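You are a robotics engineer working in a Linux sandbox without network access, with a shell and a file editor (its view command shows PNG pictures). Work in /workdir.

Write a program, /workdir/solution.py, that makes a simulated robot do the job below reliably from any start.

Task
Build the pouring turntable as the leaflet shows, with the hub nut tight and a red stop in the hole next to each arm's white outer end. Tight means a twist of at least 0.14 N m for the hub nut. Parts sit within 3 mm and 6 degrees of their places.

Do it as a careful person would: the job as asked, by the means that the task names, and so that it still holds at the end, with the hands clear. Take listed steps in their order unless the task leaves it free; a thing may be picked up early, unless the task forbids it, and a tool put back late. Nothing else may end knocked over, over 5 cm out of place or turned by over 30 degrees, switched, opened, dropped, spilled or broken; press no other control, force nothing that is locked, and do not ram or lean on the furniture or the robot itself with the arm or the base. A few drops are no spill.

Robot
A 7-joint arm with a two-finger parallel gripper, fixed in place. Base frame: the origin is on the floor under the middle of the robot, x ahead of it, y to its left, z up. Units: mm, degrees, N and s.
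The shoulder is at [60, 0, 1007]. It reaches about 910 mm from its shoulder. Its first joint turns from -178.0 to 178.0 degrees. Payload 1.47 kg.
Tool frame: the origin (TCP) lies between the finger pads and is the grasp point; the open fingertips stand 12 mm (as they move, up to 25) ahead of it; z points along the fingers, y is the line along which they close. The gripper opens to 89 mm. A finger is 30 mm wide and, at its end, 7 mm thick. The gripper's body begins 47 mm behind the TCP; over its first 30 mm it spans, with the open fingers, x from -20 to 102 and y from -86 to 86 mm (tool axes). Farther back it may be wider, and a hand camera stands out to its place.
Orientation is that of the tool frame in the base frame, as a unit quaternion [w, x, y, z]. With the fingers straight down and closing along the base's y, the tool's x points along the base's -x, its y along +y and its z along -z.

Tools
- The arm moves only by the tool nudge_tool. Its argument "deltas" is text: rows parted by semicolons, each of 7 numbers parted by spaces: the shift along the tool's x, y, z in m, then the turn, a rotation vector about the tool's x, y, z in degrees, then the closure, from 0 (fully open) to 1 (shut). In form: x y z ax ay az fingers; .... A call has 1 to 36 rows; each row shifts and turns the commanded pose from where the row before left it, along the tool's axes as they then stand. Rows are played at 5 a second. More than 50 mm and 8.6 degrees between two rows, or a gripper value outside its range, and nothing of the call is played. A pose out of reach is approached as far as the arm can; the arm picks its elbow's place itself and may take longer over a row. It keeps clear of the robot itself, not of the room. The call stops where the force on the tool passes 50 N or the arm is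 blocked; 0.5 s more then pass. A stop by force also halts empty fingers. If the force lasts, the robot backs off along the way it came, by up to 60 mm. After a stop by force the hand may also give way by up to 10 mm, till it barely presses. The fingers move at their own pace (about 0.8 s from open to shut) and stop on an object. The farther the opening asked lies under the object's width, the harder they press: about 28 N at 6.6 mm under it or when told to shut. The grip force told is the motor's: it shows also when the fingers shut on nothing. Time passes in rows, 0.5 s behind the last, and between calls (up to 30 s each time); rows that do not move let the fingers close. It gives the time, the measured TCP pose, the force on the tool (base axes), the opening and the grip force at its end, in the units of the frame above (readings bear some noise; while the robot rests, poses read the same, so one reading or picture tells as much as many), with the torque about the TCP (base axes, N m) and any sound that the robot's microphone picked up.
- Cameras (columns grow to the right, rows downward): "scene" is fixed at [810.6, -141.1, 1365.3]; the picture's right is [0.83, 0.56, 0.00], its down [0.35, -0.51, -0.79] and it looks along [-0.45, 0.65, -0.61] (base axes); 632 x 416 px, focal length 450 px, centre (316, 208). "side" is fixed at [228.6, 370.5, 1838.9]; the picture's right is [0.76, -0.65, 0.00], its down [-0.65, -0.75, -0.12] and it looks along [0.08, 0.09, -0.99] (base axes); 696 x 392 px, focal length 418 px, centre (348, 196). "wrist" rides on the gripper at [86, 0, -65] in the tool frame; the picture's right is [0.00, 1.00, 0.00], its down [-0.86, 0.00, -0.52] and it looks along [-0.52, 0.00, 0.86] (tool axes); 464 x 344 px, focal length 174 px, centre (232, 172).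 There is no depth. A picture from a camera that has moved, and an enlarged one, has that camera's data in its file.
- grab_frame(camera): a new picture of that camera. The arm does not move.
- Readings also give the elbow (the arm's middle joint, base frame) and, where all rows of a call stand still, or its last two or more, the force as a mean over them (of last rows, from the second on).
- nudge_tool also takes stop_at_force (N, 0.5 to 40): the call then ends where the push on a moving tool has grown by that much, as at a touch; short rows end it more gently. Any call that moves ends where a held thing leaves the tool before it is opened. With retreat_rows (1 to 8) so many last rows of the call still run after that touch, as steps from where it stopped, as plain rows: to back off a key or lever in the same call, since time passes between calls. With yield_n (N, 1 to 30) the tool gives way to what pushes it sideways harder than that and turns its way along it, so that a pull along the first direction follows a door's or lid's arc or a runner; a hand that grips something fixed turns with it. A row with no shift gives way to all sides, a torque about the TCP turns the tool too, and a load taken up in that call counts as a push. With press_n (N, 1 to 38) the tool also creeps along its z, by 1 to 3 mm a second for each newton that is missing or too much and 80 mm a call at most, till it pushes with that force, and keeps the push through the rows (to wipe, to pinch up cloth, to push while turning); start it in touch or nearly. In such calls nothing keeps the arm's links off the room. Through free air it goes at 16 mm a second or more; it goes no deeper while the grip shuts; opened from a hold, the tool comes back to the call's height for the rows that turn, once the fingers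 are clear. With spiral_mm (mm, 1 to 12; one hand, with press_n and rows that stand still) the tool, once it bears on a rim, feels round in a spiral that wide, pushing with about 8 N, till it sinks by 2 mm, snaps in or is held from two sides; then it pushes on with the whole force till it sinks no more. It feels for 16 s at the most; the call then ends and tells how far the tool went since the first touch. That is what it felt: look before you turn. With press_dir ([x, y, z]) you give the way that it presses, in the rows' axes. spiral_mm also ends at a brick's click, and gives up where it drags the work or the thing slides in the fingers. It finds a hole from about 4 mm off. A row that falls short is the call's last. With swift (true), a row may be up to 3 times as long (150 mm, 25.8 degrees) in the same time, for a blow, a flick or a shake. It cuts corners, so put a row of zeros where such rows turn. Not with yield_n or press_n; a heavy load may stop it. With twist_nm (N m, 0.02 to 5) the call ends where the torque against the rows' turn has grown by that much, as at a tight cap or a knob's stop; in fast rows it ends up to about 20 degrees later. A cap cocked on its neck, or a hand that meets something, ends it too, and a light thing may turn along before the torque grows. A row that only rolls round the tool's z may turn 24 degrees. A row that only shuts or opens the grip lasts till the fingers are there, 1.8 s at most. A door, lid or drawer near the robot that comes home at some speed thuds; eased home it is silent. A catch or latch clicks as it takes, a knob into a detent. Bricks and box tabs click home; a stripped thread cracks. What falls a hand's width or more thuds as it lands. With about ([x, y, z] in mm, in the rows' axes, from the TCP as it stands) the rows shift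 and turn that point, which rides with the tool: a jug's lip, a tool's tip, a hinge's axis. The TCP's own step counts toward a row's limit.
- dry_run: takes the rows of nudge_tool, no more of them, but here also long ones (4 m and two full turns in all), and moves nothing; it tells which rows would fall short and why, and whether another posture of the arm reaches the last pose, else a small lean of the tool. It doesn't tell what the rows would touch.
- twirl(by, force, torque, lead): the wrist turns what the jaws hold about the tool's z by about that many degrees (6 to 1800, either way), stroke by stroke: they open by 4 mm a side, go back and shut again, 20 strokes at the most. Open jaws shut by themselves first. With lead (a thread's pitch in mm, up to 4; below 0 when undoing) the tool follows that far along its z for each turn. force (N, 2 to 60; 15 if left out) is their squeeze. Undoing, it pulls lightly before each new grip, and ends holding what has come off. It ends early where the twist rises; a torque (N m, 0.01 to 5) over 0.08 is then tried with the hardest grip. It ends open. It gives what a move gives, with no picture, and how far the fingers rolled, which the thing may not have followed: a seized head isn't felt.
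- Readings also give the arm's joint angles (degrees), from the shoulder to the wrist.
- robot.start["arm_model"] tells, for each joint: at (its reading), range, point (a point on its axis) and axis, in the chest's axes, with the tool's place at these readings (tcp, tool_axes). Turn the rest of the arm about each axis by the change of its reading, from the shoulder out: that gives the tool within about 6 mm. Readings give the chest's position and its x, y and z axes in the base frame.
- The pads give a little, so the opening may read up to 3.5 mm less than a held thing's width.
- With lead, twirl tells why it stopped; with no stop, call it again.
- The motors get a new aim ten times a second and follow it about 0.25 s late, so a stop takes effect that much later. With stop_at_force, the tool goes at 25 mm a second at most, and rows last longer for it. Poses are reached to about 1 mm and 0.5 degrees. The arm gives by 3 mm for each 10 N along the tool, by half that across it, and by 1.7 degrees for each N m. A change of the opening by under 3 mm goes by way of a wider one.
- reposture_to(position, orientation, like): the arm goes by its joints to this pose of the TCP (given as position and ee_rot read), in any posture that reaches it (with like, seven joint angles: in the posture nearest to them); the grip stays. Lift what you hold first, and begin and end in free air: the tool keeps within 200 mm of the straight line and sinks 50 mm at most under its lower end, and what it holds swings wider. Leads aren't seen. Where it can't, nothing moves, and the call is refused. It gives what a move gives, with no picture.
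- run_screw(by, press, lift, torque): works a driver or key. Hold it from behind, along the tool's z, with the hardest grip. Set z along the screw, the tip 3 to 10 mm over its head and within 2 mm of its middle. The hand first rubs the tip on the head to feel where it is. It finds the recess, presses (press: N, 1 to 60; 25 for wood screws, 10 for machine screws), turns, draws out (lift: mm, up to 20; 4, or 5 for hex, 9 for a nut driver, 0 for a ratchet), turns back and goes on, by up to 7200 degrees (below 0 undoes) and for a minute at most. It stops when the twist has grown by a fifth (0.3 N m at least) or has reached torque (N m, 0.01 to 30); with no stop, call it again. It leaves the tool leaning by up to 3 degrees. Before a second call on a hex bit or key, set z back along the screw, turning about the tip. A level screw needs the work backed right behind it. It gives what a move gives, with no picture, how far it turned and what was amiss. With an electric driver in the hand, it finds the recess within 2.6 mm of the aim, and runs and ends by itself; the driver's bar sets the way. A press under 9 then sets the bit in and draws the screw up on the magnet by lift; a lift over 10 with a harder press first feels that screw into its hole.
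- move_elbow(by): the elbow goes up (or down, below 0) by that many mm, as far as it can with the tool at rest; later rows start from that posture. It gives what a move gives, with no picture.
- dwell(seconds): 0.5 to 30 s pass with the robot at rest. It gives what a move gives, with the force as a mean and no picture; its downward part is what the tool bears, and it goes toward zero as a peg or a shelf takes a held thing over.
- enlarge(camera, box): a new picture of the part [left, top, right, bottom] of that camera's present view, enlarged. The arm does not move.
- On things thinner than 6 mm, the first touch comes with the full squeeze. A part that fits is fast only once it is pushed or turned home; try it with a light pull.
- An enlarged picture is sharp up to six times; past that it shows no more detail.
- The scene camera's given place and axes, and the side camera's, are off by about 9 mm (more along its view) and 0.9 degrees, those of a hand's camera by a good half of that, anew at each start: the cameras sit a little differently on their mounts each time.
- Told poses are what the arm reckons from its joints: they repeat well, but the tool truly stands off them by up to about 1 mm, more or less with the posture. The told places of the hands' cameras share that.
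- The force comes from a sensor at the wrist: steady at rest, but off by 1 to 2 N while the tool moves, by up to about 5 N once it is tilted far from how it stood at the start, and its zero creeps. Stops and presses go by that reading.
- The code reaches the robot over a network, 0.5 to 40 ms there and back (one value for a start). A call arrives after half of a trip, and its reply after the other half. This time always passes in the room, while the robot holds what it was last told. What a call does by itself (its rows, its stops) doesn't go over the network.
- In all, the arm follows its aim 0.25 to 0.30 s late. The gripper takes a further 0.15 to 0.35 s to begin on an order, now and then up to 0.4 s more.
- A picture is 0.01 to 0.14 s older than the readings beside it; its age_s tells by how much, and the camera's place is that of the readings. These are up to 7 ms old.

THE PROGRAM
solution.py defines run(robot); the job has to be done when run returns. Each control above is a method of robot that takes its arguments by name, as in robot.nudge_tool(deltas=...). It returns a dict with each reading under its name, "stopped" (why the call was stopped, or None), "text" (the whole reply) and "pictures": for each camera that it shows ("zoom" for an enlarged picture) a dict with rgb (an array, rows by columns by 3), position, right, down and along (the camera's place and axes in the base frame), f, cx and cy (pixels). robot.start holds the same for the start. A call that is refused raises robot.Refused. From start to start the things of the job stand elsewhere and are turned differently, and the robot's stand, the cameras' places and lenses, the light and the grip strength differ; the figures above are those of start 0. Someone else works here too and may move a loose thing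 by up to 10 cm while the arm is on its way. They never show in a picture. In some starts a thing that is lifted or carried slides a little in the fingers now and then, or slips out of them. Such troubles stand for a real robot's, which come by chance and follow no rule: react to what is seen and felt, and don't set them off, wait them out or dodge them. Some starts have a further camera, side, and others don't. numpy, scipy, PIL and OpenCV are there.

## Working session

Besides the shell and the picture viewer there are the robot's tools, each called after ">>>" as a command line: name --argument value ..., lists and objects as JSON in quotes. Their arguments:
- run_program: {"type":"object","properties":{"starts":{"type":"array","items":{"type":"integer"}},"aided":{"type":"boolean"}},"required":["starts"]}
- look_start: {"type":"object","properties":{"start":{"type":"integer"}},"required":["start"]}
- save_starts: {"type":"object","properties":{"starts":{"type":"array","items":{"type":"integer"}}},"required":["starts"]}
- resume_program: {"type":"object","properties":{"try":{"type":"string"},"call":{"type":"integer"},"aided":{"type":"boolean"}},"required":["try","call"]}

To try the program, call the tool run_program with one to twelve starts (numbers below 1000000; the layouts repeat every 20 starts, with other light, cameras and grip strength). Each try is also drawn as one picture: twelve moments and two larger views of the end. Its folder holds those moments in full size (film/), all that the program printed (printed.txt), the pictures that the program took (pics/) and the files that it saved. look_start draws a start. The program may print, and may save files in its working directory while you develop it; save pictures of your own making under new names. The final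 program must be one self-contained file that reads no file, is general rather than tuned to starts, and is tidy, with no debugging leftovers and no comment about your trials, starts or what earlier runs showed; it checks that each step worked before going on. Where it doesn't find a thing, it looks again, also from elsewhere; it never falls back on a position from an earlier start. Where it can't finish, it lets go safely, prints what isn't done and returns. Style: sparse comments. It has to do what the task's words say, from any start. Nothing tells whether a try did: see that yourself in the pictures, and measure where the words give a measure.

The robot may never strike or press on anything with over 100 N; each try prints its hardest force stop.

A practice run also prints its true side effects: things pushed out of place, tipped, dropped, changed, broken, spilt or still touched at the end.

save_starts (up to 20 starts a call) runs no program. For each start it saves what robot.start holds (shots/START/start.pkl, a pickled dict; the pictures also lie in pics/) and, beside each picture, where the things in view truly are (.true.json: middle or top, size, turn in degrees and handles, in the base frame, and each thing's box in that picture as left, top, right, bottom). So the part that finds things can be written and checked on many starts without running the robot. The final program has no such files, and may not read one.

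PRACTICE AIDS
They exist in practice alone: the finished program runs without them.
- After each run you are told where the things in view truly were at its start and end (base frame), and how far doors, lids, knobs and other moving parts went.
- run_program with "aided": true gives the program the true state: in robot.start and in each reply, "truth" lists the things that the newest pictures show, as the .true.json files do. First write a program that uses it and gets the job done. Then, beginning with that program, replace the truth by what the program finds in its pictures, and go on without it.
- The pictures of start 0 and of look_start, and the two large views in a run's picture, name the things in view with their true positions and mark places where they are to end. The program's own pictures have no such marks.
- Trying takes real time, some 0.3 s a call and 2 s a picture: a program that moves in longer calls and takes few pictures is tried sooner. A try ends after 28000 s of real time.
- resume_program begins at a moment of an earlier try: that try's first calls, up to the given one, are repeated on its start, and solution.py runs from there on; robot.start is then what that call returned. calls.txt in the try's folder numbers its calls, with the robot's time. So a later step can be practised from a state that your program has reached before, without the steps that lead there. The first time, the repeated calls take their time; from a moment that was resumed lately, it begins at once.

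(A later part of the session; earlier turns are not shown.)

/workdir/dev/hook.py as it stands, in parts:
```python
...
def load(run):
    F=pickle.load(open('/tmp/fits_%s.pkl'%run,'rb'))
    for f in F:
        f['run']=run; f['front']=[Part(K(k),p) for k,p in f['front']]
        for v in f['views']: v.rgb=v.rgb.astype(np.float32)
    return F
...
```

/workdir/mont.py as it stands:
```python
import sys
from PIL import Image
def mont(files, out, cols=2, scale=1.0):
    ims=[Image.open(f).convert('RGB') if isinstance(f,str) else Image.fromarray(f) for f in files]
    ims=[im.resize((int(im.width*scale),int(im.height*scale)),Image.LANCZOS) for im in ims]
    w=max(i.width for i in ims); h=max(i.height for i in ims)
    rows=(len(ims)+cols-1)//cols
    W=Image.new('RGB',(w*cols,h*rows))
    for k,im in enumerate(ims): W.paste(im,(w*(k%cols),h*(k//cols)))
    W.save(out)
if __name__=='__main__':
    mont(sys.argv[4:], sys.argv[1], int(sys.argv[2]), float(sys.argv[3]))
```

```bash
cd /workdir/dev; sed -n 1,290p p6_job.py
```

```text
# ---------------------------------------------------------------- the job

TRAVEL = 130.0
TIGHT, PITCH, THREAD_TURN = 0.25, 1.25, 1500


def look_pose(target, yaw, tilt, distance):
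    """The tool's pose that puts the target in the middle of the picture."""
    R = tool_turn(yaw, tilt)
    return pulled_in(Pose(target - distance * R @ CAMERA.axis - R @ CAMERA.p, R))


def over(point, yaw, height):
    """The tool's pose that puts the camera so high over a point."""
    R = tool_turn(yaw, np.interp(norm((point - SHOULDER)[:2]), (400, 650, 830), (8, 20, 38)))
    return pulled_in(Pose(point + height * Z - R @ CAMERA.p, R))


class Job:
    def __init__(self, robot):
        self.robot, self.arm = robot, Arm(robot)
        self.camera = Camera(robot, self.arm)
        self.bench, self.height = None, 900.0
        self.held, self.grasp = None, None
        self.unsure, self.tried = False, []

    def go(self, tool):
        if self.held:
            stopped = self.arm.travel(tool, self.low_way(tool), 26)
        else:
            stopped = self.arm.travel(tool, lambda pose: raised(pose, self.height), 40)
        if stopped:
            raise Trouble("a move was cut short: %s" % stopped)

    def low_way(self, goal):
        """A part is carried just clear of the others, and away from the table's edge."""
        board, plate, ends = self.bench.board, self.bench.plate, np.array([self.arm.tool.p, goal.p])
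        load = np.vstack([self.grasp.inv(self.held.kind.body)] + [corners(*box) for box in hand_boxes(self.arm.opening)])

        def bend(pose):
            depth = min(-50, *(board.inv(ends)[:, 1] + norm((ends - pose.p)[:, :2])))
            pose += max(0, depth - board.inv(pose.p)[1]) * board.R[:, 1]
            floor = board.p[2] + np.interp(norm((pose(load) - plate.p)[:, :2]), (155, 210), (100, 48))
            return pose + max(0, *(floor - pose(load)[:, 2])) * Z

        return bend

    # ------------------------------------------------------------ looking

    def find_bench(self):
        """Looks for the base from one place after another, first where the scene camera points."""
        scene = self.robot.start["pictures"]["scene"]
        ahead = bearing(scene["position"] + scene["along"] * (750 - scene["position"][2]) / scene["along"][2])
        for yaw in wrap(ahead + np.array([0, -20, 20, -45, 45, -90, 90])).clip(-130, 130):
            with suppress(Trouble):
                self.go(Pose((SHOULDER + 470 * level(yaw)) * [1, 1, 0] + 1100 * Z, tool_turn(yaw, 31)))
                first = self.camera.take()
                self.bench = Bench(find_board(first, self.measure_base(first)))
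                self.height = self.bench.board.p[2] + TRAVEL
                return
        raise Trouble("the base was not found")

    def measure_base(self, first):
        """The place of the base that the first picture shows; the camera is calibrated on it."""
        arm, camera = self.arm, self.camera
        camera.mount = Pose(0 * Z)
        for base in find_base(first, 760):
            camera.mount, views, fingers = Pose(0 * Z), [camera.take(base, 110)], []
            if calibrate(camera, views, [], base)[1] > 0.7:
                for turn, tilt in ((95, 0), (0, 22), (-95, 0)):
                    self.go(look_pose(base, bearing(base) + turn, tilt, 240 + tilt))
                    views.append(camera.take(base, 105))
                    fingers.append(camera.take(arm.tool(5 * Z), 45))
                base, share = calibrate(camera, views, fingers, base)
                note("calibrated", base, share, camera.mount.p)
                if share > 0.7:
                    return base
                break
        raise Trouble("the base is not in view")

    def survey(self):
        board = self.bench.board
        self.arm.set_opening(MAX_OPENING)
        R = board.R @ tool_turn(90, 20)
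        self.go(pulled_in(Pose(board(np.array([0, -70, 450])) - R @ CAMERA.p, R)))
        self.bench.scan([self.camera.take(board(np.array([u, v, 0])), 140) for u in (-350, 0, 350) for v in (50, -130)])
        note("survey", self.bench)

    def inspect(self, point, half=100.0):
        """Renews what is known round a point, from two sides."""
        point = np.array([*point[:2], self.bench.board.p[2]])
        self.arm.set_opening(MAX_OPENING)
        yaw, views = bearing(point), []
        side = level(yaw + 90) * np.copysign(110, wrap(bearing(self.bench.plate.p) - yaw))
        for shift in (side, 0 * side):
            self.go(over(point + shift, yaw, 245))
            views.append(self.camera.take(point + 10 * Z, half + 15))
        self.bench.scan(views[1:], views[:1], point, half)
        note("inspect", self.bench, point)

    def tries(self, part):
        return sum(norm(part.middle - place) < 12 for place in self.tried)

    def search(self, kind):
        """The loose parts of a kind; if none looks promising, the bench is looked over, at last from near by."""
        def lacking():
            return all(self.tries(part) > 2 for part in bench.known(kind))

        bench = self.bench
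        if lacking():
            self.survey()
        if kind is STOP and not bench.known(kind):
            self.turn_platter(45)
        for u, v in ((0, -130), (0, 60), (230, -150), (430, -150), (430, 60), (220, 60),
                     (-220, 60), (-430, 60), (-430, -150), (-230, -150)):
            if lacking():
                self.inspect(bench.board(np.array([u, v, 0])), 125)
        if not bench.known(kind):
            raise Trouble("no loose %s was found" % kind.name)
        return bench.known(kind)

    def track(self, root, views, reach=0, front=()):
        """The pictured pose of the cage or the platter, which may have turned by up to reach."""
        arms = [seat.offset for seat in self.bench.fitted if seat.kind is BEAM]
        kind = Deck(arms) if root.kind is PLATTER else CAGE
        guess = best_turn(kind, root.pose, views, np.arange(-reach, reach + 1))
        pose, share = fit(kind, guess, views, (1.5, 1.5, 0.3, 0.02, 0.02, 3), front=front)
        note("track", kind.name, share, pose.p - root.pose.p, rotvec(pose.R @ root.pose.R.T)[2], _err(root.kind, pose, True), views[0])
        if share < 0.35:
            raise Trouble("the %s is not where it was" % kind.name)
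        self.bench.follow(root, pose)
        return pose

    def find_again(self):
        """Finds the turntable, in case it has been shifted."""
        bench = self.bench
        top = bench.platter if bench.platter.filled else bench.base
        self.arm.set_opening(MAX_OPENING)
        self.go(over(top.pose.p, bearing(top.pose.p), 300))
        view = self.camera.take(top.pose.p, 210)
        guesses = (top.pose + [x, y, 0] for x, y in product(range(-105, 106, 15), repeat=2))
        pose, share = max((fit(top.kind, guess, [view], (10, 10, 0.1, 0.02, 0.02, 0.02), spans=(10, 5, 2))
                           for guess in guesses), key=lambda f: f[1])
        note("AGAIN", share, pose.p - top.pose.p, view)
        if share > 0.3 and norm(pose.p - top.pose.p) > 3:
            bench.base.offset += (pose.p - top.pose.p) * [1, 1, 0]

    # ------------------------------------------------------------ taking a part

    def choose(self, seats):
        """A part and a seat that it can be brought to; the farthest seats go first."""
        parts = sorted(self.search(seats[0].kind), key=lambda part: self.tries(part) - part.share)
        seats = sorted(seats, key=lambda seat: -norm((seat.pose.p - SHOULDER)[:2]))
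        best = (np.inf, parts[0], seats[0])
        for seat in seats:
            for part in parts:
                if best[0] > 1.2 and self.tries(part) == self.tries(parts[0]):
                    best = min(best, (plan_grasp(self.bench, part, seat.goal)[0], part, seat), key=lambda b: b[0])
            if best[0] < np.inf:
                break
        return best[1:]

    def look_at(self, part):
        """The part, or what has to come off it first, freshly measured from near by."""
        self.tried.append(part.middle)
        self.inspect(part.middle, max(100, part.kind.radius + 40))
        near = [p for p in self.bench.known(part.kind) if norm((p.middle - part.middle)[:2]) < 25]
        if not near:
            raise Trouble("the %s is no longer there" % part.kind.name)
        return self.bench.topmost(min(near, key=lambda p: norm(p.middle - part.middle)))

    def take(self, part, goal, axial=False):
        """Grips a part so that it can be brought to goal, and lifts it; False if there is no such grasp."""
        arm, kind = self.arm, part.kind
        cost, grasp, opening = plan_grasp(self.bench, part, goal, axial)
        if grasp is None:
            return False
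        note("plan", kind.name, cost, opening, grasp.inv(kind.grip), between(grasp.axis, -Z), posture(part.pose @ grasp))
        arm.set_opening(opening)
        self.go(part.pose @ grasp @ Pose(-BACK * Z))
        view = self.camera.take(part.middle, kind.radius + 14)
        slack = np.array(kind.slack) * [0.4, 0.4, 0.05, 0.1, 0.1, 0.5]
        pose, share = fit(kind, part.pose, [view], slack, front=self.bench.overhead(part.middle))
        note("pregrasp", kind.name, share, pose.p - part.pose.p, rotvec(pose.R @ part.pose.R.T), view)
        if unseen(self.bench, part, part.pose @ grasp):
            pose = part.pose
        elif share < 0.42 or norm(pose(kind.middle) - part.middle) > 5:
            raise Trouble("the %s has moved" % kind.name)
        tool = view.command(pose @ grasp)
        arm.move(tool @ Pose(-0.75 * BACK * Z))
        arm.move(tool, step=4, stop_at_force=5)
        if not alike(arm.tool, tool, 3, 3):
            arm.move(tool @ Pose(-BACK * Z))
            self.bench.wanted_gap += 1
            raise Trouble("the fingers met something by the %s" % kind.name)
        arm.grip(0)
        note("gripped", arm.opening, arm.force)
        self.bench.loose = self.bench.others(part)
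        if kind is BALL:
            grasp = turned_about(kind.middle, tool_turn(0) @ grasp.R.T) @ grasp
        self.held, self.grasp, self.bench.wanted_gap = part, grasp, 1.0
        if not self.holds():
            self.let_go(-tool.axis)
            raise Trouble("the grip missed the %s" % kind.name)
        shift = self.bench.way_out(part, tool)
        if shift.any(): note("WAY OUT", shift)
        clear = arm.tool + shift + 3 * Z
        if arm.play(line(arm.tool, arm.tool + 3 * Z) + line(arm.tool + 3 * Z, clear, 8) * int(shift.any())
                    + line(clear, clear + 22 * Z, 8)):
            raise Trouble("the %s did not come up" % kind.name)
        return True

    def holds(self):
        return self.held is not None and -5 < self.arm.opening - self.held.kind.width < 2.5

    def let_go(self, away=Z):
        self.arm.grip(self.held.kind.width + RELEASE)
        self.held = None
        self.arm.move(self.arm.tool + BACK * away, step=10, rest=2)

    def park(self):
        """Sets the held part down, if need be where it lay."""
        part, bench = self.held, self.bench
        goals = (best_seating(bench, part.kind, self.grasp, pose) for pose in bench.parkings(part))
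        tool = next(filter(None, goals), part.pose) @ self.grasp
        note("PARK", tool.p, between(tool.axis, -Z), between((tool @ self.grasp.inv).axis, Z))
        self.go(tool + 25 * Z)
        self.arm.move(tool + 8 * Z, step=8)
        self.arm.move(tool + -8 * Z, step=1.5, rest=0, stop_at_force=2.5)
        note("  down", self.arm.tool.p - tool.p, self.arm.force)
        self.let_go(-tool.axis)
        self.inspect(tool.p, max(100, part.kind.radius + 40))

    # ------------------------------------------------------------ fitting it

    def in_hand(self):
        """Renews the grasp from a picture of the held part, and gives that picture."""
        kind, grasp = self.held.kind, self.grasp
        view = self.camera.take((self.arm.tool @ grasp.inv)(kind.middle), kind.radius + 14)
        slack = (4, 0.4, 4, 1, 8, 1) if kind is not BALL else (4, 0.4, 4, 0.01, 0.01, 0.01)
        pose, share = max((fit(kind, view.tool @ grasp.inv, [view], slack, view.tool.R, spans)
                           for spans in ((2, 1, 0.5, 0.3), (8, 5, 3, 2, 1, 0.5, 0.3))), key=lambda f: f[1])
        note("inhand", kind.name, share, (view.tool.inv @ pose)(kind.middle) - grasp.inv(kind.middle), rotvec(view.tool.R.T @ pose.R @ grasp.R), view)
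        if share < 0.8 * kind.least_share or not self.holds():
            raise Trouble("the %s has slipped in the fingers" % kind.name)
        shift = pose(kind.middle) - (view.tool @ grasp.inv)(kind.middle)
        if kind.round and norm(shift) < 2.5:
            # One picture tells the distance of a small part less well than the grip does.
            sight = unit(pose(kind.middle) - view.pose.p)
            pose += -dot(shift, sight) * sight
        self.grasp = pose.inv @ view.tool
        return view

    def line_up(self, seat):
        """Holds the part over its seat; gives the tool's pose that seats it."""
        arm, kind = self.arm, seat.kind
        for _ in range(4):
            goal = best_seating(self.bench, kind, self.grasp, seat.goal)
            if goal is None:
                break
            hover = goal @ self.grasp + (kind.entry + 14) * Z
            if alike(hover, arm.tool, 20, 12):
                arm.move(hover, step=8, rest=2)
            else:
                self.go(hover)
            goal, view = seat.parent.pose.inv @ goal, self.in_hand()
            parent = self.find_parent(seat, [Part(kind, view.tool @ self.grasp.inv)])
            tool = view.command(parent @ goal @ self.grasp)
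            if kind is NUT and (between(tool.axis, -Z) > 3 or norm(self.grasp.p[:2]) > 2.5):
                break
            if alike(tool + (arm.tool.p - tool.p) * Z, arm.tool, 4, 3):
                return tool
        raise Trouble("the %s cannot be seated as it is held" % kind.name)

    def find_parent(self, seat, front):
        """The pose of the part that bears a seat, from a new picture; the platter hides the base."""
        kind, near = seat.parent.kind, seat.parent.pose
        if seat.kind is PLATTER:
            return near
        view = self.camera.take(seat.pose.p, 45 if kind is BEAM else 110)
        if kind in (CAGE, PLATTER):
            return self.track(seat.root, [view], 0, front)
        pose, share = fit(kind, near, [view], (1.5, 1.5, 0.3, 0.02, 0.02, 3), front=front * (kind is BEAM))
        note("  parent", kind.name, share, pose.p - near.p, rotvec(pose.R @ near.R.T)[2], view)
        if share < 0.35:
            raise Trouble("the %s is not where it was" % kind.name)
        return pose

    def lower(self, kind, tool):
        """Feels the part down into its seat, and tells whether it got there."""
```

```bash
cd /workdir/dev; sed -n 290,520p p6_job.py; cat spy.py
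```

```text
        """Feels the part down into its seat, and tells whether it got there."""
        arm = self.arm
        arm.move(tool + (kind.entry + 4) * Z, step=8, rest=1)
        stopped = arm.move(tool + -kind.sink * Z, step=2.5, rest=0, stop_at_force=kind.touch)
        note("lower", arm.tool.p - tool.p, arm.force, (stopped or "")[:30])
        if kind is NUT:
            arm.play([], rest=3, press_n=10, press_dir=(-tool.R[2]).tolist(), spiral_mm=3)
            note("spiral", arm.tool.p - tool.p, arm.force)
        off = arm.tool.p - tool.p
        return self.holds() and off[2] < (2 if kind is NUT else 3.5) and norm(off[:2]) < 4.5

    def insert(self, seat):
        for shift in 1.5 * np.array([0 * Z, 0 * Z, Y, -Y, X, -X]):
            if self.lower(seat.kind, self.line_up(seat) + seat.pose.R @ shift):
                break
            note("MISS")
            self.arm.move(self.arm.tool + 12 * Z, step=4)
            if not self.holds():
                raise Trouble("the %s has slipped out" % seat.kind.name)
        else:
            raise Trouble("the %s does not go into its seat" % seat.kind.name)
        if seat is seat.root:
            self.bench.follow(seat, self.arm.tool @ self.grasp.inv)
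        if seat.kind is NUT:
            self.tighten()
        self.let_go()
        seat.filled = True
        view = self.camera.take(seat.middle, max(seat.kind.radius + 14, 60))
        if not self.sits(seat, self.track(seat.root, [view], 8), [view]):
            self.audit()

    def tighten(self):
        """Runs the nut down till it is tight; one that binds early or never is taken off again."""
        rolled = 0
        for _ in range(6):
            reply = self.arm.read(self.robot.twirl(by=1800, force=15, torque=TIGHT, lead=PITCH))
            rolled += reply["fingers rolled"]
            note("twirl", self.arm.tool.p, reply["text"].split("fingers rolled")[-1].replace("\n", " "))
            if "torque" in (reply["stopped"] or ""):
                if rolled > THREAD_TURN:
                    return
                break
        for _ in range(3):
            if not self.holds():
                reply = self.arm.read(self.robot.twirl(by=-1800, force=15, torque=2 * TIGHT, lead=-PITCH))
                note("UNDO", self.arm.tool.p, self.arm.opening, reply["text"].split("fingers rolled")[-1].replace("\n", " "))
        raise Trouble("the hub nut does not run down tight")

    def turn_platter(self, angle):
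        """Turns the platter by one of its arms, to uncover what stands beneath them."""
        arm, bench, self.unsure = self.arm, self.bench, True
        self.look_over()
        holds = Pose.stack([seat.pose @ Pose([-18, 0, 5], tool_turn(turn)) @ Pose(-fingertip(30) * Z)
                            for seat in bench.fitted if seat.kind is BEAM for turn in (0, 180)])
        paths = [turned_about(bench.plate.p, rot(turn * Z)) @ holds for turn in np.linspace(0, angle, 12)]
        k = sum(pose_cost(path) for path in paths).argmin()
        arm.set_opening(31)
        self.go(holds[k] + BACK * Z)
        arm.move(holds[k], step=4, stop_at_force=5)
        if alike(arm.tool, holds[k], 3, 3):
            arm.play([path[k] for path in paths[1:]], rest=3, stop_at_force=10)
        note("TURNED", arm.tool.p - paths[-1][k].p, arm.force)
        arm.move(arm.tool + BACK * Z, step=10)
        bench.follow(bench.platter, turned_about(bench.plate.p, rot(angle * Z)) @ bench.platter.pose)
        self.audit()
        self.unsure = False

    def shove(self, part):
        run = plan_shove(self.bench, part)
        note("SHOVE", len(run))
        if len(run) > 2:
            self.arm.set_opening(0)
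            self.go(run[0] @ Pose(-BACK * Z))
            self.arm.move(run[0], step=4, stop_at_force=5)
            if alike(self.arm.tool, run[0], 3, 3):
                self.arm.move(run[-1], step=4, stop_at_force=6)
            note("  shoved", self.arm.tool.p - run[0].p, self.arm.force)
            self.arm.move(self.arm.tool @ Pose(-BACK * Z), step=10)
            self.inspect(part.middle, 150)

    def settle(self, seat):
        """Presses an arm that has tipped flat again, between its pins."""
        point, yaw = seat.pose(np.array([-24, 0, 14])), heading(seat.pose.R[:, 0])
        tools = Pose.stack([Pose(point, tool_turn(yaw + turn, tilt)) for turn in (0, 180) for tilt in (0, 10, 20)])
        tool = tools[pose_cost(tools).argmin()] @ Pose(-fingertip(0) * Z)
        self.arm.set_opening(0)
        self.go(tool + BACK * Z)
        self.arm.move(tool + -3 * Z, step=2.5, stop_at_force=8)
        note("SETTLE", self.arm.tool.p - tool.p)
        self.arm.move(tool + BACK * Z)

    # ------------------------------------------------------------ checking the work

    def sits(self, seat, root, views):
        """Whether the pictures, in which the cage or the platter has the pose root, show a part in its seat."""
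        kind, near = seat.kind, root @ seat.root.pose.inv @ seat.pose
        if seat is seat.root:
            return True
        if kind is BALL:
            return BALL.in_ring(near.p, views)
        pose, share = fit(kind, near, views, (2, 2, 2, 4, 4, 3))
        off, tilt = pose(kind.middle) - near(kind.middle), between(pose.axis, Z)
        if seat.filled or share > .3: note("  sits", kind.name, share, pose(kind.middle) - near(kind.middle), tilt, views[0])
        return bool(share > kind.least_share and max(norm(off[:2]), abs(off[2])) < 3 and tilt < (7 if kind is STOP else 3.5))

    def look_over(self):
        """The seats of the turntable whose parts are seen from two sides; the platter hides the cage."""
        bench, views = self.bench, []
        root = bench.platter if bench.platter.filled else bench.cage
        self.arm.set_opening(MAX_OPENING)
        for turn in (90, -90):
            self.go(look_pose(root.middle, bearing(root.middle) + turn, -10, 235))
            views.append(self.camera.take(root.middle, 120 if root is bench.platter else 75))
        pose = self.track(root, views, 44 if root is bench.platter else 29)
        return [seat for seat in bench.seats if (self.sits(seat, pose, views) if seat.root is root else seat.filled)]

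    def audit(self):
        """Renews which seats are filled."""
        bench, filled = self.bench, self.look_over()
        tipped = [seat for seat in bench.fitted if seat.kind is BEAM and seat not in filled]
        for seat in tipped:
            self.settle(seat)
        if tipped:
            filled = self.look_over()
        lost = any(seat not in filled for seat in bench.fitted)
        for seat in bench.seats:
            seat.filled = seat in filled
        note("audit", "".join("x" if s.filled else "." for s in bench.seats))
        bench.loose = [p for p in bench.loose if all(norm(p.middle - seat.middle) > 8 for seat in filled)]
        if lost:
            self.inspect(bench.plate.p, 140)

    def recover(self):
        """Frees the hand after a trouble, and looks at what may have changed."""
        if self.holds():
            self.park()
        elif self.held:
            self.held, self.unsure = None, True
            self.survey()
        if not self.bench.platter.filled:
            self.clear_way()
        if self.unsure:
            self.unsure = False
            self.find_again()
            if self.bench.cage.filled:
                self.audit()
            self.inspect(self.bench.plate.p, 140)

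    def move_aside(self, part):
        """Sets a part down where it can be gripped better; failing that, makes room round it."""
        bench = self.bench
        ways = [part, Part(EDGEWISE, part.pose)] if part.kind is BEAM else [part]
        if any(self.take(way, pose) for way in ways for pose in bench.parkings(way)):
            return self.park()
        angle = bench.freeing_turn(part)
        if abs(angle) > 8:
            self.turn_platter(np.clip(angle, -60, 60))
        elif part.kind is BEAM:
            self.shove(part)
        raise Trouble("there is no grasp on the %s" % part.kind.name)

    def clear_way(self):
        """Deals with one part that is in the way, and tells whether there was any."""
        for part in self.bench.loose:
            if self.tries(part) < 2 and self.bench.in_the_way(part):
                part = self.look_at(part)
                if not self.bench.adopt(part):
                    self.move_aside(part)
                return True
        return False

    def step(self):
        """Fits the next part, or makes ready for that."""
        bench = self.bench
        kind = bench.free[0].kind
        seats = [seat for seat in bench.free if seat.kind is kind]
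        part, seat = self.choose(seats)
        part = self.look_at(part)
        if bench.adopt(part):
            return
        ready = part.kind is kind and (kind is not NUT or between(part.pose.axis, Z) < 8)
        if not (ready and self.take(part, seat.goal, axial=kind is NUT)):
            return self.move_aside(part)
        self.unsure = True
        self.insert(seat)
        if kind not in (CAGE, PLATTER) and all(seat.filled for seat in seats):
            self.audit()
        self.unsure = False

    def build(self):
        """Fills the seats in the leaflet's order, as long as there is progress."""
        self.find_bench()
        self.survey()
        trouble, most, tries = None, 0, 0
        while trouble or self.bench.free:
            if len(self.bench.fitted) > most:
                most, tries = len(self.bench.fitted), 0
            tries += 1
            if tries > 16:
                raise trouble or Trouble("there is no progress")
            try:
                if trouble:
                    self.recover()
                    trouble = None
                elif not self.clear_way():
                    self.step()
            except (Trouble, self.robot.Refused) as error:
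                note("TROUBLE", error)
                trouble = error

    def give_up(self, trouble):
        missing = [seat.kind.name for seat in self.bench.free] if self.bench else ["everything"]
        print("Not done: %s. Still to be fitted: %s." % (trouble, ", ".join(missing)))
        with suppress(Trouble, self.robot.Refused):
            if self.holds():
                self.park()
            self.arm.move(pulled_in(raised(self.arm.tool, self.height)))


def run(robot):
    job = Job(robot)
    try:
        job.build()
    except (Trouble, robot.Refused) as trouble:
        job.give_up(trouble)


# ================================================================ DEV ONLY
import pickle as _pk, time as _t, traceback as _tb, os as _os
np.set_printoptions(precision=1, suppress=True, linewidth=250)
_spy = None
_NAME={'ball cage':'cage','steel ball':'ball','turntable platter':'platter','turntable arm':'arm','canvas stop':'stop'}
def _err(kind, pose, yaw=False):
    T=[t for t in (_spy.truth or []) if _NAME.get(t['name'])==kind.name]
    if not T: return ''
    mid=pose({'stop':17,'platter':15,'cage':8}.get(kind.name,kind.middle[2])*Z)
    t=min(T,key=lambda t:norm(mid-t['centre']))
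    if yaw: return 'yaw_err %.1f'%wrap(heading(pose.R[:,0])-t['yaw'],60 if kind is CAGE else 90)
    return 'e%.0f'%norm(mid-t['centre'])+(' t%d/%d'%(between(pose.axis,Z),t['tilt']) if t['tilt'] or between(pose.axis,Z)>4 else '')
def _fmt(a):
    if isinstance(a,float) or isinstance(a,np.floating): return '%.2f'%a
    if isinstance(a,View): return '<pic %d>'%a.number
    if isinstance(a,Bench): return ' '.join('%s:%d(%s)'%(p.kind.name[:4],100*p.share,_err(p.kind,p.pose) or 't%d z%.0f'%(between(p.pose.axis,Z),p.pose.p[2]-a.board.p[2])) for p in a.loose if p.kind is not HOLDER and not getattr(p,'told',0) and not setattr(p,'told',1))
    if isinstance(a,tuple): return str(np.array(a))
    return str(a)
def note(*a):
    line='%3d %4.0f '%(len(_spy.calls),_spy.clock)+' '.join(_fmt(x) for x in a)
    if _spy.log: 
        with open(_spy.log,'a') as f: print(line,file=f)
    else: print(line)
_vi=View.__init__
def _vinit(s,c,p): _vi(s,c,p); s.number=len(_spy.calls) if _spy else 0
View.__init__=_vinit
class Spy:
    def __init__(s, robot, log='log.txt', past=None, start=None):
        s.r=robot; s.start=start or robot.start; s.Refused=robot.Refused; s.calls=[]; s.truth=s.start.get('truth'); s.clock=0; s.log=log; s.past=past or []
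        s.drop=None; s.rng=np.random.default_rng(int(s.start['pictures']['wrist']['rgb'].sum())); s.drops={}
    def dropped(s,kw):
        rows=[r.split() for r in kw['deltas'].split(';')]; k=int(s.rng.uniform(0,DROP_SPAN)*max(1,len(rows)-6)); w=s.drop; s.drop=None
        rows=rows[:k+4]
        for r in rows[k:]: r[6]='%.3f'%(1-(w+14)/89)
        s.r.nudge_tool(deltas=';'.join(' '.join(r) for r in rows))
        rep=s.r.nudge_tool(deltas='0 0 0 0 0 0 %.3f'%(1-(w+14)/89)); rep['stopped']='INJECTED at row %d: left the tool'%k; rep['opening']=0.0
        return rep
    def __getattr__(s, name):
        def call(**kw):
            if len(s.calls)<len(s.past):
                n,k,rep=s.past[len(s.calls)]
                if n!=name: raise RuntimeError('replay differs at %d: %s / %s'%(len(s.calls)+1,n,name))
            elif name=='nudge_tool' and s.drop: rep=s.dropped(kw)
            else: rep=getattr(s.r,name)(**kw)
            s.calls.append((name,kw,rep)); s.truth=rep.get('truth',s.truth) if rep.get('pictures') else s.truth; s.clock=rep.get('clock',s.clock)
            if rep.get('stopped') and 'stop_at_force' not in kw: note('  stopped',name,rep['stopped'])
            return rep
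        return call
def _load(run, n=None):
    from PIL import Image
    start,calls=_pk.load(open('/workdir/runs/%s/calls.pkl'%run,'rb'))
    import glob
    files=iter(sorted((f for f in glob.glob('/workdir/runs/%s/pics/*.png'%run) if '/000_' not in f),key=lambda f:int(f.split('/')[-1].split('_')[0])))
    for k,(name,kw,rep) in enumerate(calls[:n]):
        for c,p in rep.get('pictures',{}).items(): p['rgb']=np.array(Image.open(next(files)).convert('RGB'))
    return start,calls[:n]
DROPS={'cage':(.3,1),'platter':(.4,1),'hub nut':(.5,1),'arm':(.6,3),'stop':(.15,1)}
NODROP=[]
DROP_SPAN=1.0
_go=Job.go
def _goo(s,tool):
    if s.held and len(_spy.calls)>=len(_spy.past) and int(_spy.start['pictures']['wrist']['rgb'].sum()) not in NODROP:
        n=s.held.kind.name; p,most=DROPS.get(n,(0,0))
        if _spy.rng.random()<p and _spy.drops.get(n,0)<most: _spy.drop=s.held.kind.width; _spy.drops[n]=_spy.drops.get(n,0)+1
    return _go(s,tool)
Job.go=_goo
_run=run
RESUME=None
def run(robot):
    global _spy
    _spy=Spy(robot)
    if RESUME:
        start,past=_load(*RESUME); _spy=Spy(robot,past=past,start=start)
    try: _run(_spy); print(_verdict())
    except Exception: note(_tb.format_exc()); print(_tb.format_exc()[-600:])
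    for name,kw,rep in _spy.calls:
        for p in rep.get('pictures',{}).values(): p.pop('rgb',None)
    _pk.dump((_spy.start,_spy.calls),open('calls.pkl','wb'))

def _verdict():
    T=[rep['truth'] for n,kw,rep in _spy.calls if rep.get('pictures') and 'truth' in rep][-2:]
    return ''
```

```bash
cd /workdir/dev; cat ev.sh; cat show.py crop.py cl.py; ./ev.sh 024_start25 230 420 | cut -c1-220
```

```text
#!/bin/bash
# ev.sh RUN from to
awk -v a=${2:-0} -v b=${3:-99999} '$1>=a && $1<=b' ../runs/$1/log.txt | grep -E "TROUBLE|PARK|MISS|SETTLE|TURNED|SHOVE|shoved|WAY OUT|UNDO|REPOS|ADOPTED|UNWIND|Traceback|Error|stopped " | grep -v " lower \|it sank\|twist at" | sed 's/a move was cut short: //; s/TROUBLE/T/' | cut -c1-100 | awk '{k=$0; sub(/^ *[0-9]+ +[0-9]+ /,"",k); if(k==p){n++} else {if(n)print "        x"n+1; n=0; print}; p=k} END{if(n)print "        x"n+1}'
import sys,glob,pickle,numpy as np,cv2
from PIL import Image
def pics(run):
    start,calls=pickle.load(open('/workdir/runs/%s/calls.pkl'%run,'rb'))
    files=iter(sorted((f for f in glob.glob('/workdir/runs/%s/pics/*.png'%run) if '/000_' not in f),key=lambda f:int(f.split('/')[-1].split('_')[0])))
    return {k+1:next(files) for k,(n,kw,rep) in enumerate(calls) for c in rep.get('pictures',{})}
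if __name__=='__main__':
    P=pics(sys.argv[1]); ims=[]
    for n in sys.argv[2:]:
        if ':' in n: P=pics(n.split(':')[0]); n=n.split(':')[1]
        n=str(max(k for k in P if k<=int(n)))
        im=np.array(Image.open(P[int(n)]).convert('RGB')); im=(255*(im/255)**0.75).astype(np.uint8)
        im=cv2.resize(im,(464,344)); cv2.putText(im,n,(4,18),0,0.6,(255,255,0),2); ims.append(im)
    w=3 if len(ims)!=4 else 2
    while len(ims)%w: ims.append(0*ims[0])
    Image.fromarray(np.vstack([np.hstack(ims[i:i+w]) for i in range(0,len(ims),w)])).save('/tmp/m.png')
"""crop.py zoom RUN:call:x,y,z ...  -> /tmp/m.png; the best picture of that place among the 12 pictures up to that call"""
import sys,pickle,numpy as np,cv2
from show import pics
from PIL import Image
ims=[]; Z=float(sys.argv[1])
for a in sys.argv[2:]:
    run,n,pos=a.split(':'); pos=np.array([float(v) for v in pos.split(',')]); start,calls=pickle.load(open('/workdir/runs/%s/calls.pkl'%run,'rb')); P=pics(run); best=None
    for k in [k for k in sorted(P) if k<=int(n)][-6:]:
        p=next(iter(calls[k-1][2]['pictures'].values())); d=pos-p['position']; q=np.array([d@p[a] for a in('right','down','along')])
        u=np.array([p['cx'],p['cy']])+p['f']*q[:2]/q[2]; m=min(u[0],u[1],464-u[0],344-u[1]); sc=min(m,120)*p['f']/q[2]
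        if best is None or sc>best[0]: best=(sc,k,u,p['f']/q[2])
    _,k,u,sc=best; im=np.array(Image.open(P[k]).convert('RGB')); z=Z/sc
    im=cv2.warpAffine((255*(im/255)**.75).astype(np.uint8),np.array([[z,0,175-u[0]*z],[0,z,175-u[1]*z]]),(350,350),flags=cv2.INTER_CUBIC)
    cv2.putText(im,'%s/%d'%(run[9:],k),(4,18),0,0.6,(255,255,0),2); ims.append(im)
w=min(4,len(ims))
while len(ims)%w: ims.append(0*ims[0])
Image.fromarray(np.vstack([np.hstack(ims[i:i+w]) for i in range(0,len(ims),w)])).save('/tmp/m.png')
import sys,pickle,numpy as np,re
np.set_printoptions(precision=1,suppress=True,linewidth=200)
start,calls=pickle.load(open('/workdir/runs/%s/calls.pkl'%sys.argv[1],'rb'))
a,b=int(sys.argv[2]),int(sys.argv[3])
for k,(n,kw,rep) in list(enumerate(calls,1))[a-1:b]:
    if 'position' not in rep: continue
    D=np.array([[float(v) for v in r.split()] for r in kw['deltas'].split(';')]) if 'deltas' in kw else np.zeros((0,7))
    extra=[l for l in rep['text'].split('\n') if not re.match(r'(clock|position|ee_rot|contact_force|mean force|ft_torque|opening|finger_force|joint angles|elbow|chest|joints allow)',l)]
    print(k,rep['clock'],n[:5],len(D),D[:,:3].sum(0)*1000,D[:,3:6].sum(0),{k:v for k,v in kw.items() if k not in('deltas','press_dir')},rep['position'],'F',rep['contact_force'],rep['opening'],[round(j) for j in rep['joint angles']],' '.join(extra)[:260])
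244  391   stopped nudge_tool INJECTED at row 4: left the tool
244  391 T INJECTED at row 4: left the tool
267  429 T the hub nut is no longer there
279  450 PARK [531.6 255.4 773.3] 30.00 90.00
299  483 T the hub nut has moved
        x3
329  526 T the hub nut is no longer there
        x2
403  612 T the hub nut has moved
```

```bash
cd /workdir/dev; awk '$1>=236 && $1<=430' ../runs/024_start25/log.txt | cut -c1-240; tail -3 ../runs/024_start25/log.txt | cut -c1-200
```

```text
237  378 inspect hub :96(t0 z0) stop:84(e3) [374.1 376.3 741.9]
237  378 plan hub nut 0.06 43 [ 0.   0.  18.7] 0.00 [412.   -1.5  33.3   6.7]
239  382 pregrasp hub nut 0.87 [-0.6 -0.2 -0.4] [0.  0.8 0. ] <pic 239>
242  387 gripped 28.80 [ 0.5 -0.1 -0.1]
244  391   stopped nudge_tool INJECTED at row 4: left the tool
244  391 TROUBLE a move was cut short: INJECTED at row 4: left the tool
251  394 survey hub :86(t62 z11) hub :45(t89 z4) arm:99(e4) arm:99(e3) arm:97(e4) arm:95(e4) stop:94(e3) stop:90(e4) stop:85(e11) stop:84(e4)
253  399 AGAIN 0.93 [ 0.5 -0.3  0. ] <pic 253>
257  413 track platter 0.86 [ 0.5 -0.1  0. ] 0.02 yaw_err 0.3 <pic 255>
257  413 audit xxxxxxxxx.........
262  420 inspect hub :86(t178 z18) arm:93(e3) stop:95(e3) stop:89(e3) [355.5 592.8 741.9]
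267  429 inspect  [566.8  52.3 741.9]
267  429 TROUBLE the hub nut is no longer there
273  436 inspect hub :78(t178 z18) [417.6 464.  741.9]
273  436 plan hub nut 3.36 43 [-10.    0.   24.7] 120.00 [ 598.5   49.9   88.7 -137.7]
275  444 pregrasp hub nut 0.77 [-0.1 -0.5 -0.7] [-0.2  1.3  0.3] <pic 275>
278  449 gripped 28.80 [ 1.5  0.3 -0.2]
279  450 PARK [531.6 255.4 773.3] 30.00 90.00
282  459   down [-0.3 -0.  -1.4] [0.1 0.2 0.5]
290  470 inspect hub :52(t31 z5) [531.6 255.4 741.9]
296  476 inspect hub :50(t35 z5) [539.4 233.9 741.9]
296  476 plan hub nut 0.37 43 [10.   0.  18.7] 0.00 [493.9  40.4  58.7  47.7]
299  483 pregrasp hub nut 0.34 [-0.1 -0.7  0.4] [0.  0.2 2.9] <pic 299>
299  483 TROUBLE the hub nut has moved
305  491 inspect hub :47(t35 z5) [539.2 234.5 741.9]
305  491 plan hub nut 0.38 43 [10.   0.  18.7] 0.00 [493.7  40.8  58.8  47.6]
308  497 pregrasp hub nut 0.34 [ 0.4 -1.2  0.5] [0.3 0.4 3.1] <pic 308>
308  497 TROUBLE the hub nut has moved
313  504 inspect hub :52(t36 z5) [538.7 234.9 741.9]
313  504 plan hub nut 0.39 43 [10.   0.  18.7] 0.00 [496.8  41.1  60.1  46.7]
316  511 pregrasp hub nut 0.36 [ 0.1 -0.9  0.4] [0.7 0.6 3.2] <pic 316>
316  511 TROUBLE the hub nut has moved
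324  517 survey hub :67(t38 z6) hub :45(t89 z4) arm:99(e4) arm:98(e3) arm:97(e4) arm:95(e4) stop:91(e3) stop:89(e3) stop:85(e11) stop:82(e3)
329  526 inspect  [569.1  49.3 741.9]
329  526 TROUBLE the hub nut is no longer there
336  529 survey hub :80(t88 z15) hub :45(t89 z4) arm:99(e4) arm:97(e4) arm:97(e3) arm:96(e4) stop:89(e3) stop:85(e11) stop:84(e3) stop:84(e3)
341  538 inspect  [569.3  49.2 741.9]
341  538 TROUBLE the hub nut is no longer there
349  543 survey hub :68(t41 z6) hub :45(t89 z4) arm:98(e4) arm:98(e3) arm:97(e4) arm:97(e5) stop:89(e3) stop:89(e4) stop:85(e11) stop:84(e3)
354  550 inspect stop:92(e2) stop:91(e3) stop:90(e2) stop:89(e3) [264.7 499.  741.9]
359  557 inspect stop:93(e3) [399.2 633.4 741.9]
365  564 inspect hub :58(t34 z5) [413.1 321.9 741.9]
369  568 inspect hub :46(t25 z4) [554.2 180.3 741.9]
373  574 inspect  [703.8 327.8 741.9]
377  578 inspect  [555.9 474.8 741.9]
382  584 inspect  [245.2 785.4 741.9]
387  588 inspect  [ 97.6 934.6 741.9]
392  593 inspect arm:94(e3) arm:94(e2) [-51.1 786.3 741.9]
396  598 inspect arm:98(e2) arm:98(e2) arm:96(e2) arm:90(e3) stop:91(e3) stop:90(e2) [ 90.2 644.7 741.9]
400  606 inspect hub :53(t36 z5) [539.4 233.  741.9]
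400  606 plan hub nut 0.39 43 [10.   0.  18.7] 0.00 [495.5  41.4  59.7  47. ]
403  612 pregrasp hub nut 0.40 [-0.5 -0.6  0.3] [0.7 0.7 4.8] <pic 403>
403  612 TROUBLE the hub nut has moved
400  606 plan hub nut 0.39 43 [10.   0.  18.7] 0.00 [495.5  41.4  59.7  47. ]
403  612 pregrasp hub nut 0.40 [-0.5 -0.6  0.3] [0.7 0.7 4.8] <pic 403>
403  612 TROUBLE the hub nut has moved
```

```bash
cd /workdir/dev; python show.py 024_start25 275 290 296 299 313 400; python - <<'E'
import pickle
start,calls=pickle.load(open('/workdir/runs/024_start25/calls.pkl','rb'))
for k,(n,kw,rep) in enumerate(calls,1):
    if 250<k<410 and 'truth' in rep and rep.get('pictures'):
        for t in rep['truth']:
            if 'nut' in t['name']: print(k,t['centre'],t.get('tilt'),t.get('yaw'))
E
```

```text
(no output)
```

View /tmp/m.png

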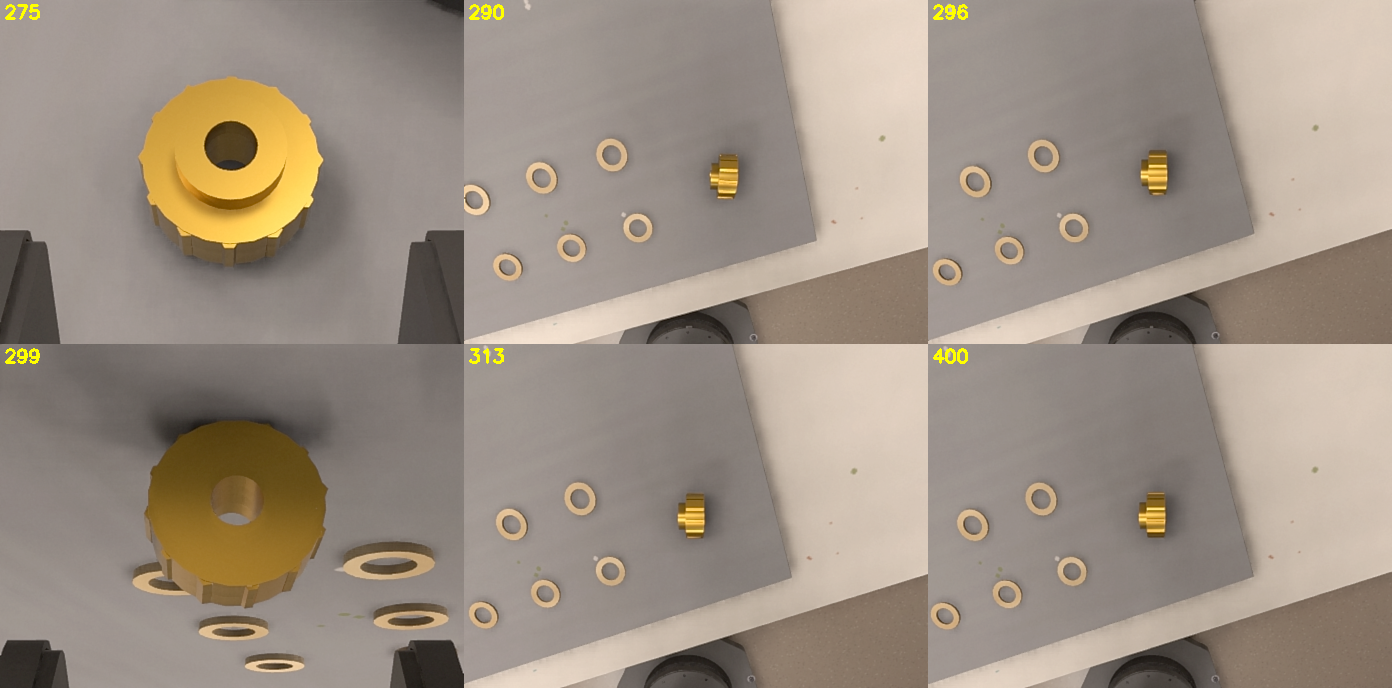

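```bash
cd /workdir/dev; cat /tmp/hook024.log; ls scans | grep 024; cat ev.py t16.py hook2.py; python - <<'E'
import pickle
start,calls=pickle.load(open('/workdir/runs/024_start25/calls.pkl','rb'))
print(sorted({t['name'] for n,kw,rep in calls for t in rep.get('truth',[])}))
E
```

```text
"""Re-runs saved scans with the present code and compares with the truth. ev.py [kinds=ball,stop] RUNPREFIX.."""
import sys,glob,pickle,types,time,numpy as np
sys.path.insert(0,'/workdir')
import S
from S import *
from mont import mont
from off import draw
S.note=lambda *a:None
KIND={k.name:k for k in KINDS}
def mkview(d,cam):
    v=View.__new__(View); v.camera=cam; v.rgb=d['rgb'].astype(np.float32); v.told=Pose(*d['told']); v.tool=v.told@CAMERA.inv
    v.f,v.centre,v.opening,v.reading,v.number=d['f'],d['centre'],d['opening'],Pose(*d['reading']),d['number']; return v
def mkbench(s):
    b=Bench(Pose(*s['board'])); b.base.offset=Pose(*s['base']); b.cage.offset=Pose(*s['cage']); b.platter.offset=Pose(*s['platter'])
    for seat,f in zip(b.seats,s['filled']): seat.filled=f
    b.loose=[Part(KIND[n],Pose(p,R),sh) for n,p,R,sh in s['loose']]; b.clutter=s['clutter']; return b
def scans(*prefixes):
    for f in sorted(g for a in prefixes for g in glob.glob('/workdir/dev/scans/%s*.pkl'%a)):
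        for r in pickle.load(open(f,'rb')):
            cam=types.SimpleNamespace(mount=Pose(*r['mount']),gain=r['gain'])
            r=types.SimpleNamespace(**r); r.run=f.split('/')[-1][:-4]
            r.tiles=[mkview(d,cam) for d in r.tiles]; r.others=[mkview(d,cam) for d in r.others]; r.bench=mkbench(r.state); r.n=r.tiles[-1].number
            yield r
def mid(p): return p.pose({'stop':17,'platter':15,'cage':8}.get(p.kind.name,p.kind.middle[2])*Z)
def compare(r,kinds):
    b=r.bench; old=list(b.loose); b.scan(r.tiles,r.others,r.centre,r.half); out=[]; n=0
    new=[p for p in b.loose if p not in old and p.kind.name in kinds and p.share>p.kind.least_share]
    T=[t for t in r.truth if S._NAME.get(t['name']) in kinds]
    for t in T:
        c=np.array(t['centre']); name=S._NAME[t['name']]
        if norm((c-b.plate.p)[:2])<(140 if c[2]>785 else 80 if c[2]>765 else 0): continue
        inside=r.centre is None or abs(b.board.inv(c)-b.board.inv(r.centre))[:2].max()<r.half-KIND[name].radius/2
        P=[p for p in new if p.kind.name==name and norm(mid(p)-c)<25]
        n+=inside
        if not P:
            if inside: out.append(('MISS',name,b.board.inv(c),c))
            continue
        p=min(P,key=lambda p:norm(mid(p)-c)); new.remove(p); e=norm(mid(p)-c); dt=0 if name=='ball' else abs(between(p.pose.axis,Z)-t['tilt'])
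        if inside and (e>(4 if r.others else 6) or dt>(7 if r.others else 15)): out.append(('err %.0f t%.0f/%d sh%.2f'%(e,between(p.pose.axis,Z),t['tilt'],p.share),name,b.board.inv(c),c))
    out+=[('FALSE %.2f'%p.share,p.kind.name,b.board.inv(p.middle),p.middle) for p in new if p.kind not in (NUT,HOLDER)]
    return n,out
if __name__=='__main__':
    kinds=sys.argv[1].split(','); S.KINDS=[k for k in KINDS if k.name in kinds]; total=0; t0=time.time(); crops=[]
    for r in scans(*sys.argv[2:]):
        n,out=compare(r,kinds); total+=n
        for what,name,q,c in out:
            print(r.run[4:],r.n,'insp' if r.others else 'surv',what,name,q.round())
            v=max(r.tiles,key=lambda v:v.margin(v.pixels(c))/v.f); u=v.pixels(c); h=32*v.f/norm(v.pose.p-c)
            im=cv2.warpAffine((255*(v.rgb/255)**.75).astype(np.uint8),np.array([[60/h,0,60-u[0]*60/h],[0,60/h,60-u[1]*60/h]]),(120,120),flags=cv2.INTER_CUBIC)
            cv2.putText(im,'%s %d %s'%(r.run[9:],r.n,what[:4]),(2,11),0,0.4,(255,255,0),1); crops.append(im)
    print(total,'things',len(crops),'faults %.0f s'%(time.time()-t0))
    if crops:
        crops=crops[:80]+[0*crops[0]]*(-len(crops[:80])%10); cv2.imwrite('/tmp/m.png',np.vstack([np.hstack(crops[i:i+10]) for i in range(0,len(crops),10)])[...,::-1])
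from ev import *
S.KINDS=[BEAM]
want={('27',334),('27',399),('27',407),('27',437),('28',346),('30',339),('30',389),('36',366),('28',413)}
ims=[]
for r in scans('016_start27','016_start28','016_start30','016_start36','017_start27','017_start28','017_start30','017_start36'):
    if (r.run[-2:],r.n) in want:
        b=r.bench; old=list(b.loose); b.scan(r.tiles,r.others,r.centre,r.half)
        P=[p for p in b.loose if p not in old and p.kind is BEAM and norm((p.middle-b.plate.p)[:2])<170]
        if not P: continue
        print(r.run,r.n,[(b.board.inv(p.middle).round(),round(p.share,2)) for p in P],'T',[(b.board.inv(np.array(t['centre'])).round(),t['tilt']) for t in r.truth if 'arm' in t['name'] and norm((t['centre']-b.plate.p)[:2])<170])
        c=P[0].middle; v=max(r.tiles,key=lambda v:v.margin(v.pixels(c))/v.f)
        im=cv2.resize(draw(v,[(BEAM,p.pose) for p in P],z=1.3),(464,344)); cv2.putText(im,'%s %d'%(r.run,r.n),(4,14),0,.5,(255,255,0),1); ims.append(im)
ims=ims[:9]; ims+=[0*ims[0]]*(-len(ims)%3)
cv2.imwrite('/tmp/m.png',np.vstack([np.hstack(ims[i:i+3]) for i in range(0,len(ims),3)])[...,::-1])
"""Pickles every scan of replayed tries: scans/RUN.pkl"""
import sys,pickle,os,numpy as np,off,S
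os.makedirs('scans',exist_ok=True)
def pv(v): return dict(rgb=v.rgb.astype(np.uint8),told=(v.told.p,v.told.R),f=v.f,centre=v.centre,opening=v.opening,reading=(v.reading.p,v.reading.R),number=v.number)
def state(b): return dict(board=(b.board.p,b.board.R),base=(b.base.offset.p,b.base.offset.R),cage=(b.cage.offset.p,b.cage.offset.R),platter=(b.platter.offset.p,b.platter.offset.R),
    filled=[s.filled for s in b.seats],loose=[(p.kind.name,p.pose.p,p.pose.R,p.share) for p in b.loose],clutter=b.clutter)
scan=S.Bench.scan
for run in sys.argv[1:]:
    out=[]
    def hooked(self,tiles,others=(),centre=None,half=0.0):
        c=tiles[0].camera
        rec=dict(state=state(self),tiles=[pv(v) for v in tiles],others=[pv(v) for v in others],centre=centre,half=half,mount=(c.mount.p,c.mount.R),gain=c.gain.copy(),truth=S._spy.truth)
        scan(self,tiles,others,centre,half); rec['after']=state(self); out.append(rec)
    S.Bench.scan=hooked
    off.play(run,log='/tmp/off_%s.txt'%run)
    pickle.dump(out,open('scans/%s.pkl'%run,'wb')); print(run,len(out),flush=True)
['ball cage', 'canvas stop', 'steel ball', 'turntable arm', 'turntable platter']
```

```bash
cd /workdir/dev; awk '$1>=415 && $1<=480' ../runs/024_start29/log.txt | cut -c1-240; ./ev.sh 024_start29 250 ; python cl.py 024_start29 425 434
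```

```text
415  843 track platter 0.94 [-0.1 -0.   0. ] 0.14 yaw_err -0.1 <pic 415>
417  847 lower [ 0.1  1.  -0.2] [-0.8  0.1  1.5] 
420  850 track platter 0.90 [ 0.4  0.2 -0.2] 0.05 yaw_err 1.0 <pic 420>
420  850   sits arm 0.97 [-0.1 -0.  -0.1] 0.14 <pic 420>
424  856 inspect arm:99(e3) stop:93(e3) stop:91(e2) [275.8 466.5 743.2]
424  856 plan arm 2.03 37 [-55.    0.   21.9] 0.00 [ 376.7   -0.2   30.8 -143.4]
426  865 pregrasp arm 0.99 [-0.2 -0.5 -0.1] [-0.1  0.4 -0. ] <pic 426>
429  870 gripped 0.00 [-0.4  0.2 -0.5]
431  873 TROUBLE the grip missed the arm
438  880 survey arm:100(e3) stop:94(e3 t92/90) stop:92(e3) stop:91(e3) stop:86(e2)
442  886 inspect arm:99(e3) stop:91(e2) stop:90(e3) [276.1 466.2 743.2]
442  886 plan arm 2.02 37 [-55.    0.   21.9] 0.00 [ 375.8    0.    30.5 -143.7]
444  895 pregrasp arm 1.00 [-0.1 -0.3 -0.1] [-0.2  0.4 -0. ] <pic 444>
447  900 gripped 0.00 [-0.6  0.3 -0.4]
449  904 TROUBLE the grip missed the arm
456  910 survey arm:100(e3) stop:94(e3 t92/90) stop:93(e3) stop:91(e2) stop:85(e2)
461  917 inspect arm:99(e3) stop:91(e2) stop:88(e3) [275.9 466.3 743.2]
461  917 plan arm 2.05 37 [-55.    0.   21.9] 0.00 [ 376.2    0.1   30.6 -143.7]
464  927 pregrasp arm 1.00 [ 0.1 -0.4 -0.1] [-0.2  0.3 -0. ] <pic 464>
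467  932 gripped 0.00 [-0.6  0.2  0.1]
469  936 TROUBLE the grip missed the arm
477  943 survey arm:100(e3) stop:94(e3 t92/90) stop:91(e3) stop:91(e3) stop:85(e2)
281  622   stopped nudge_tool INJECTED at row 9: left the tool
281  622 T INJECTED at row 9: left the tool
330  711   stopped nudge_tool INJECTED at row 5: left the tool
330  711 T INJECTED at row 5: left the tool
359  758   stopped nudge_tool INJECTED at row 4: left the tool
359  758 T INJECTED at row 4: left the tool
431  873 T the grip missed the arm
        x8
425 864.9 nudge 26 [22.2 -4.9 96.9] [  16.6  -13.7 -147. ] {} [214.6, 425.3, 811.6] F [-0.4, 0.2, -0.3] 36.3 [73, 11, -3, 132, 1, 37, -144] 
427 865.9 nudge 2 [ 0.1 -0.1  9.9] [-0.1  0.4  0.1] {} [215.2, 425.5, 801.4] F [-0.7, 0.1, -0.2] 36.3 [73, 13, -3, 132, 1, 36, -145] 
428 868.3 nudge 9 [ 0.7  0.1 29.7] [-0.1 -0.1  0.1] {'stop_at_force': 5} [213.9, 424.6, 771.9] F [-0.4, 0.2, 0.0] 36.3 [72, 17, -2, 132, 2, 31, -145] 
429 869.9 nudge 2 [0. 0. 0.] [0. 0. 0.] {} [213.8, 424.6, 771.9] F [-0.4, 0.2, -0.5] 0.0 [72, 17, -2, 132, 2, 31, -144] 
430 871.2 nudge 2 [0. 0. 0.] [0. 0. 0.] {} [213.8, 424.6, 771.9] F [-0.7, 0.0, -0.2] 30.9 [72, 17, -2, 132, 2, 31, -144] 
431 873.2 nudge 7 [  0.1  -0.1 -40. ] [0. 0. 0.] {} [214.4, 425.5, 812.4] F [-0.3, 0.4, -0.3] 30.9 [72, 11, -2, 132, 1, 37, -144] 
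432 879.6 nudge 29 [ -38.6   -3.5 -299.9] [-29.4  19.7 164.8] {} [297.2, 326.2, 1102.2] F [0.0, 0.7, 1.2] 88.8 [48, -31, 6, 130, 0, 61, 8] 
```

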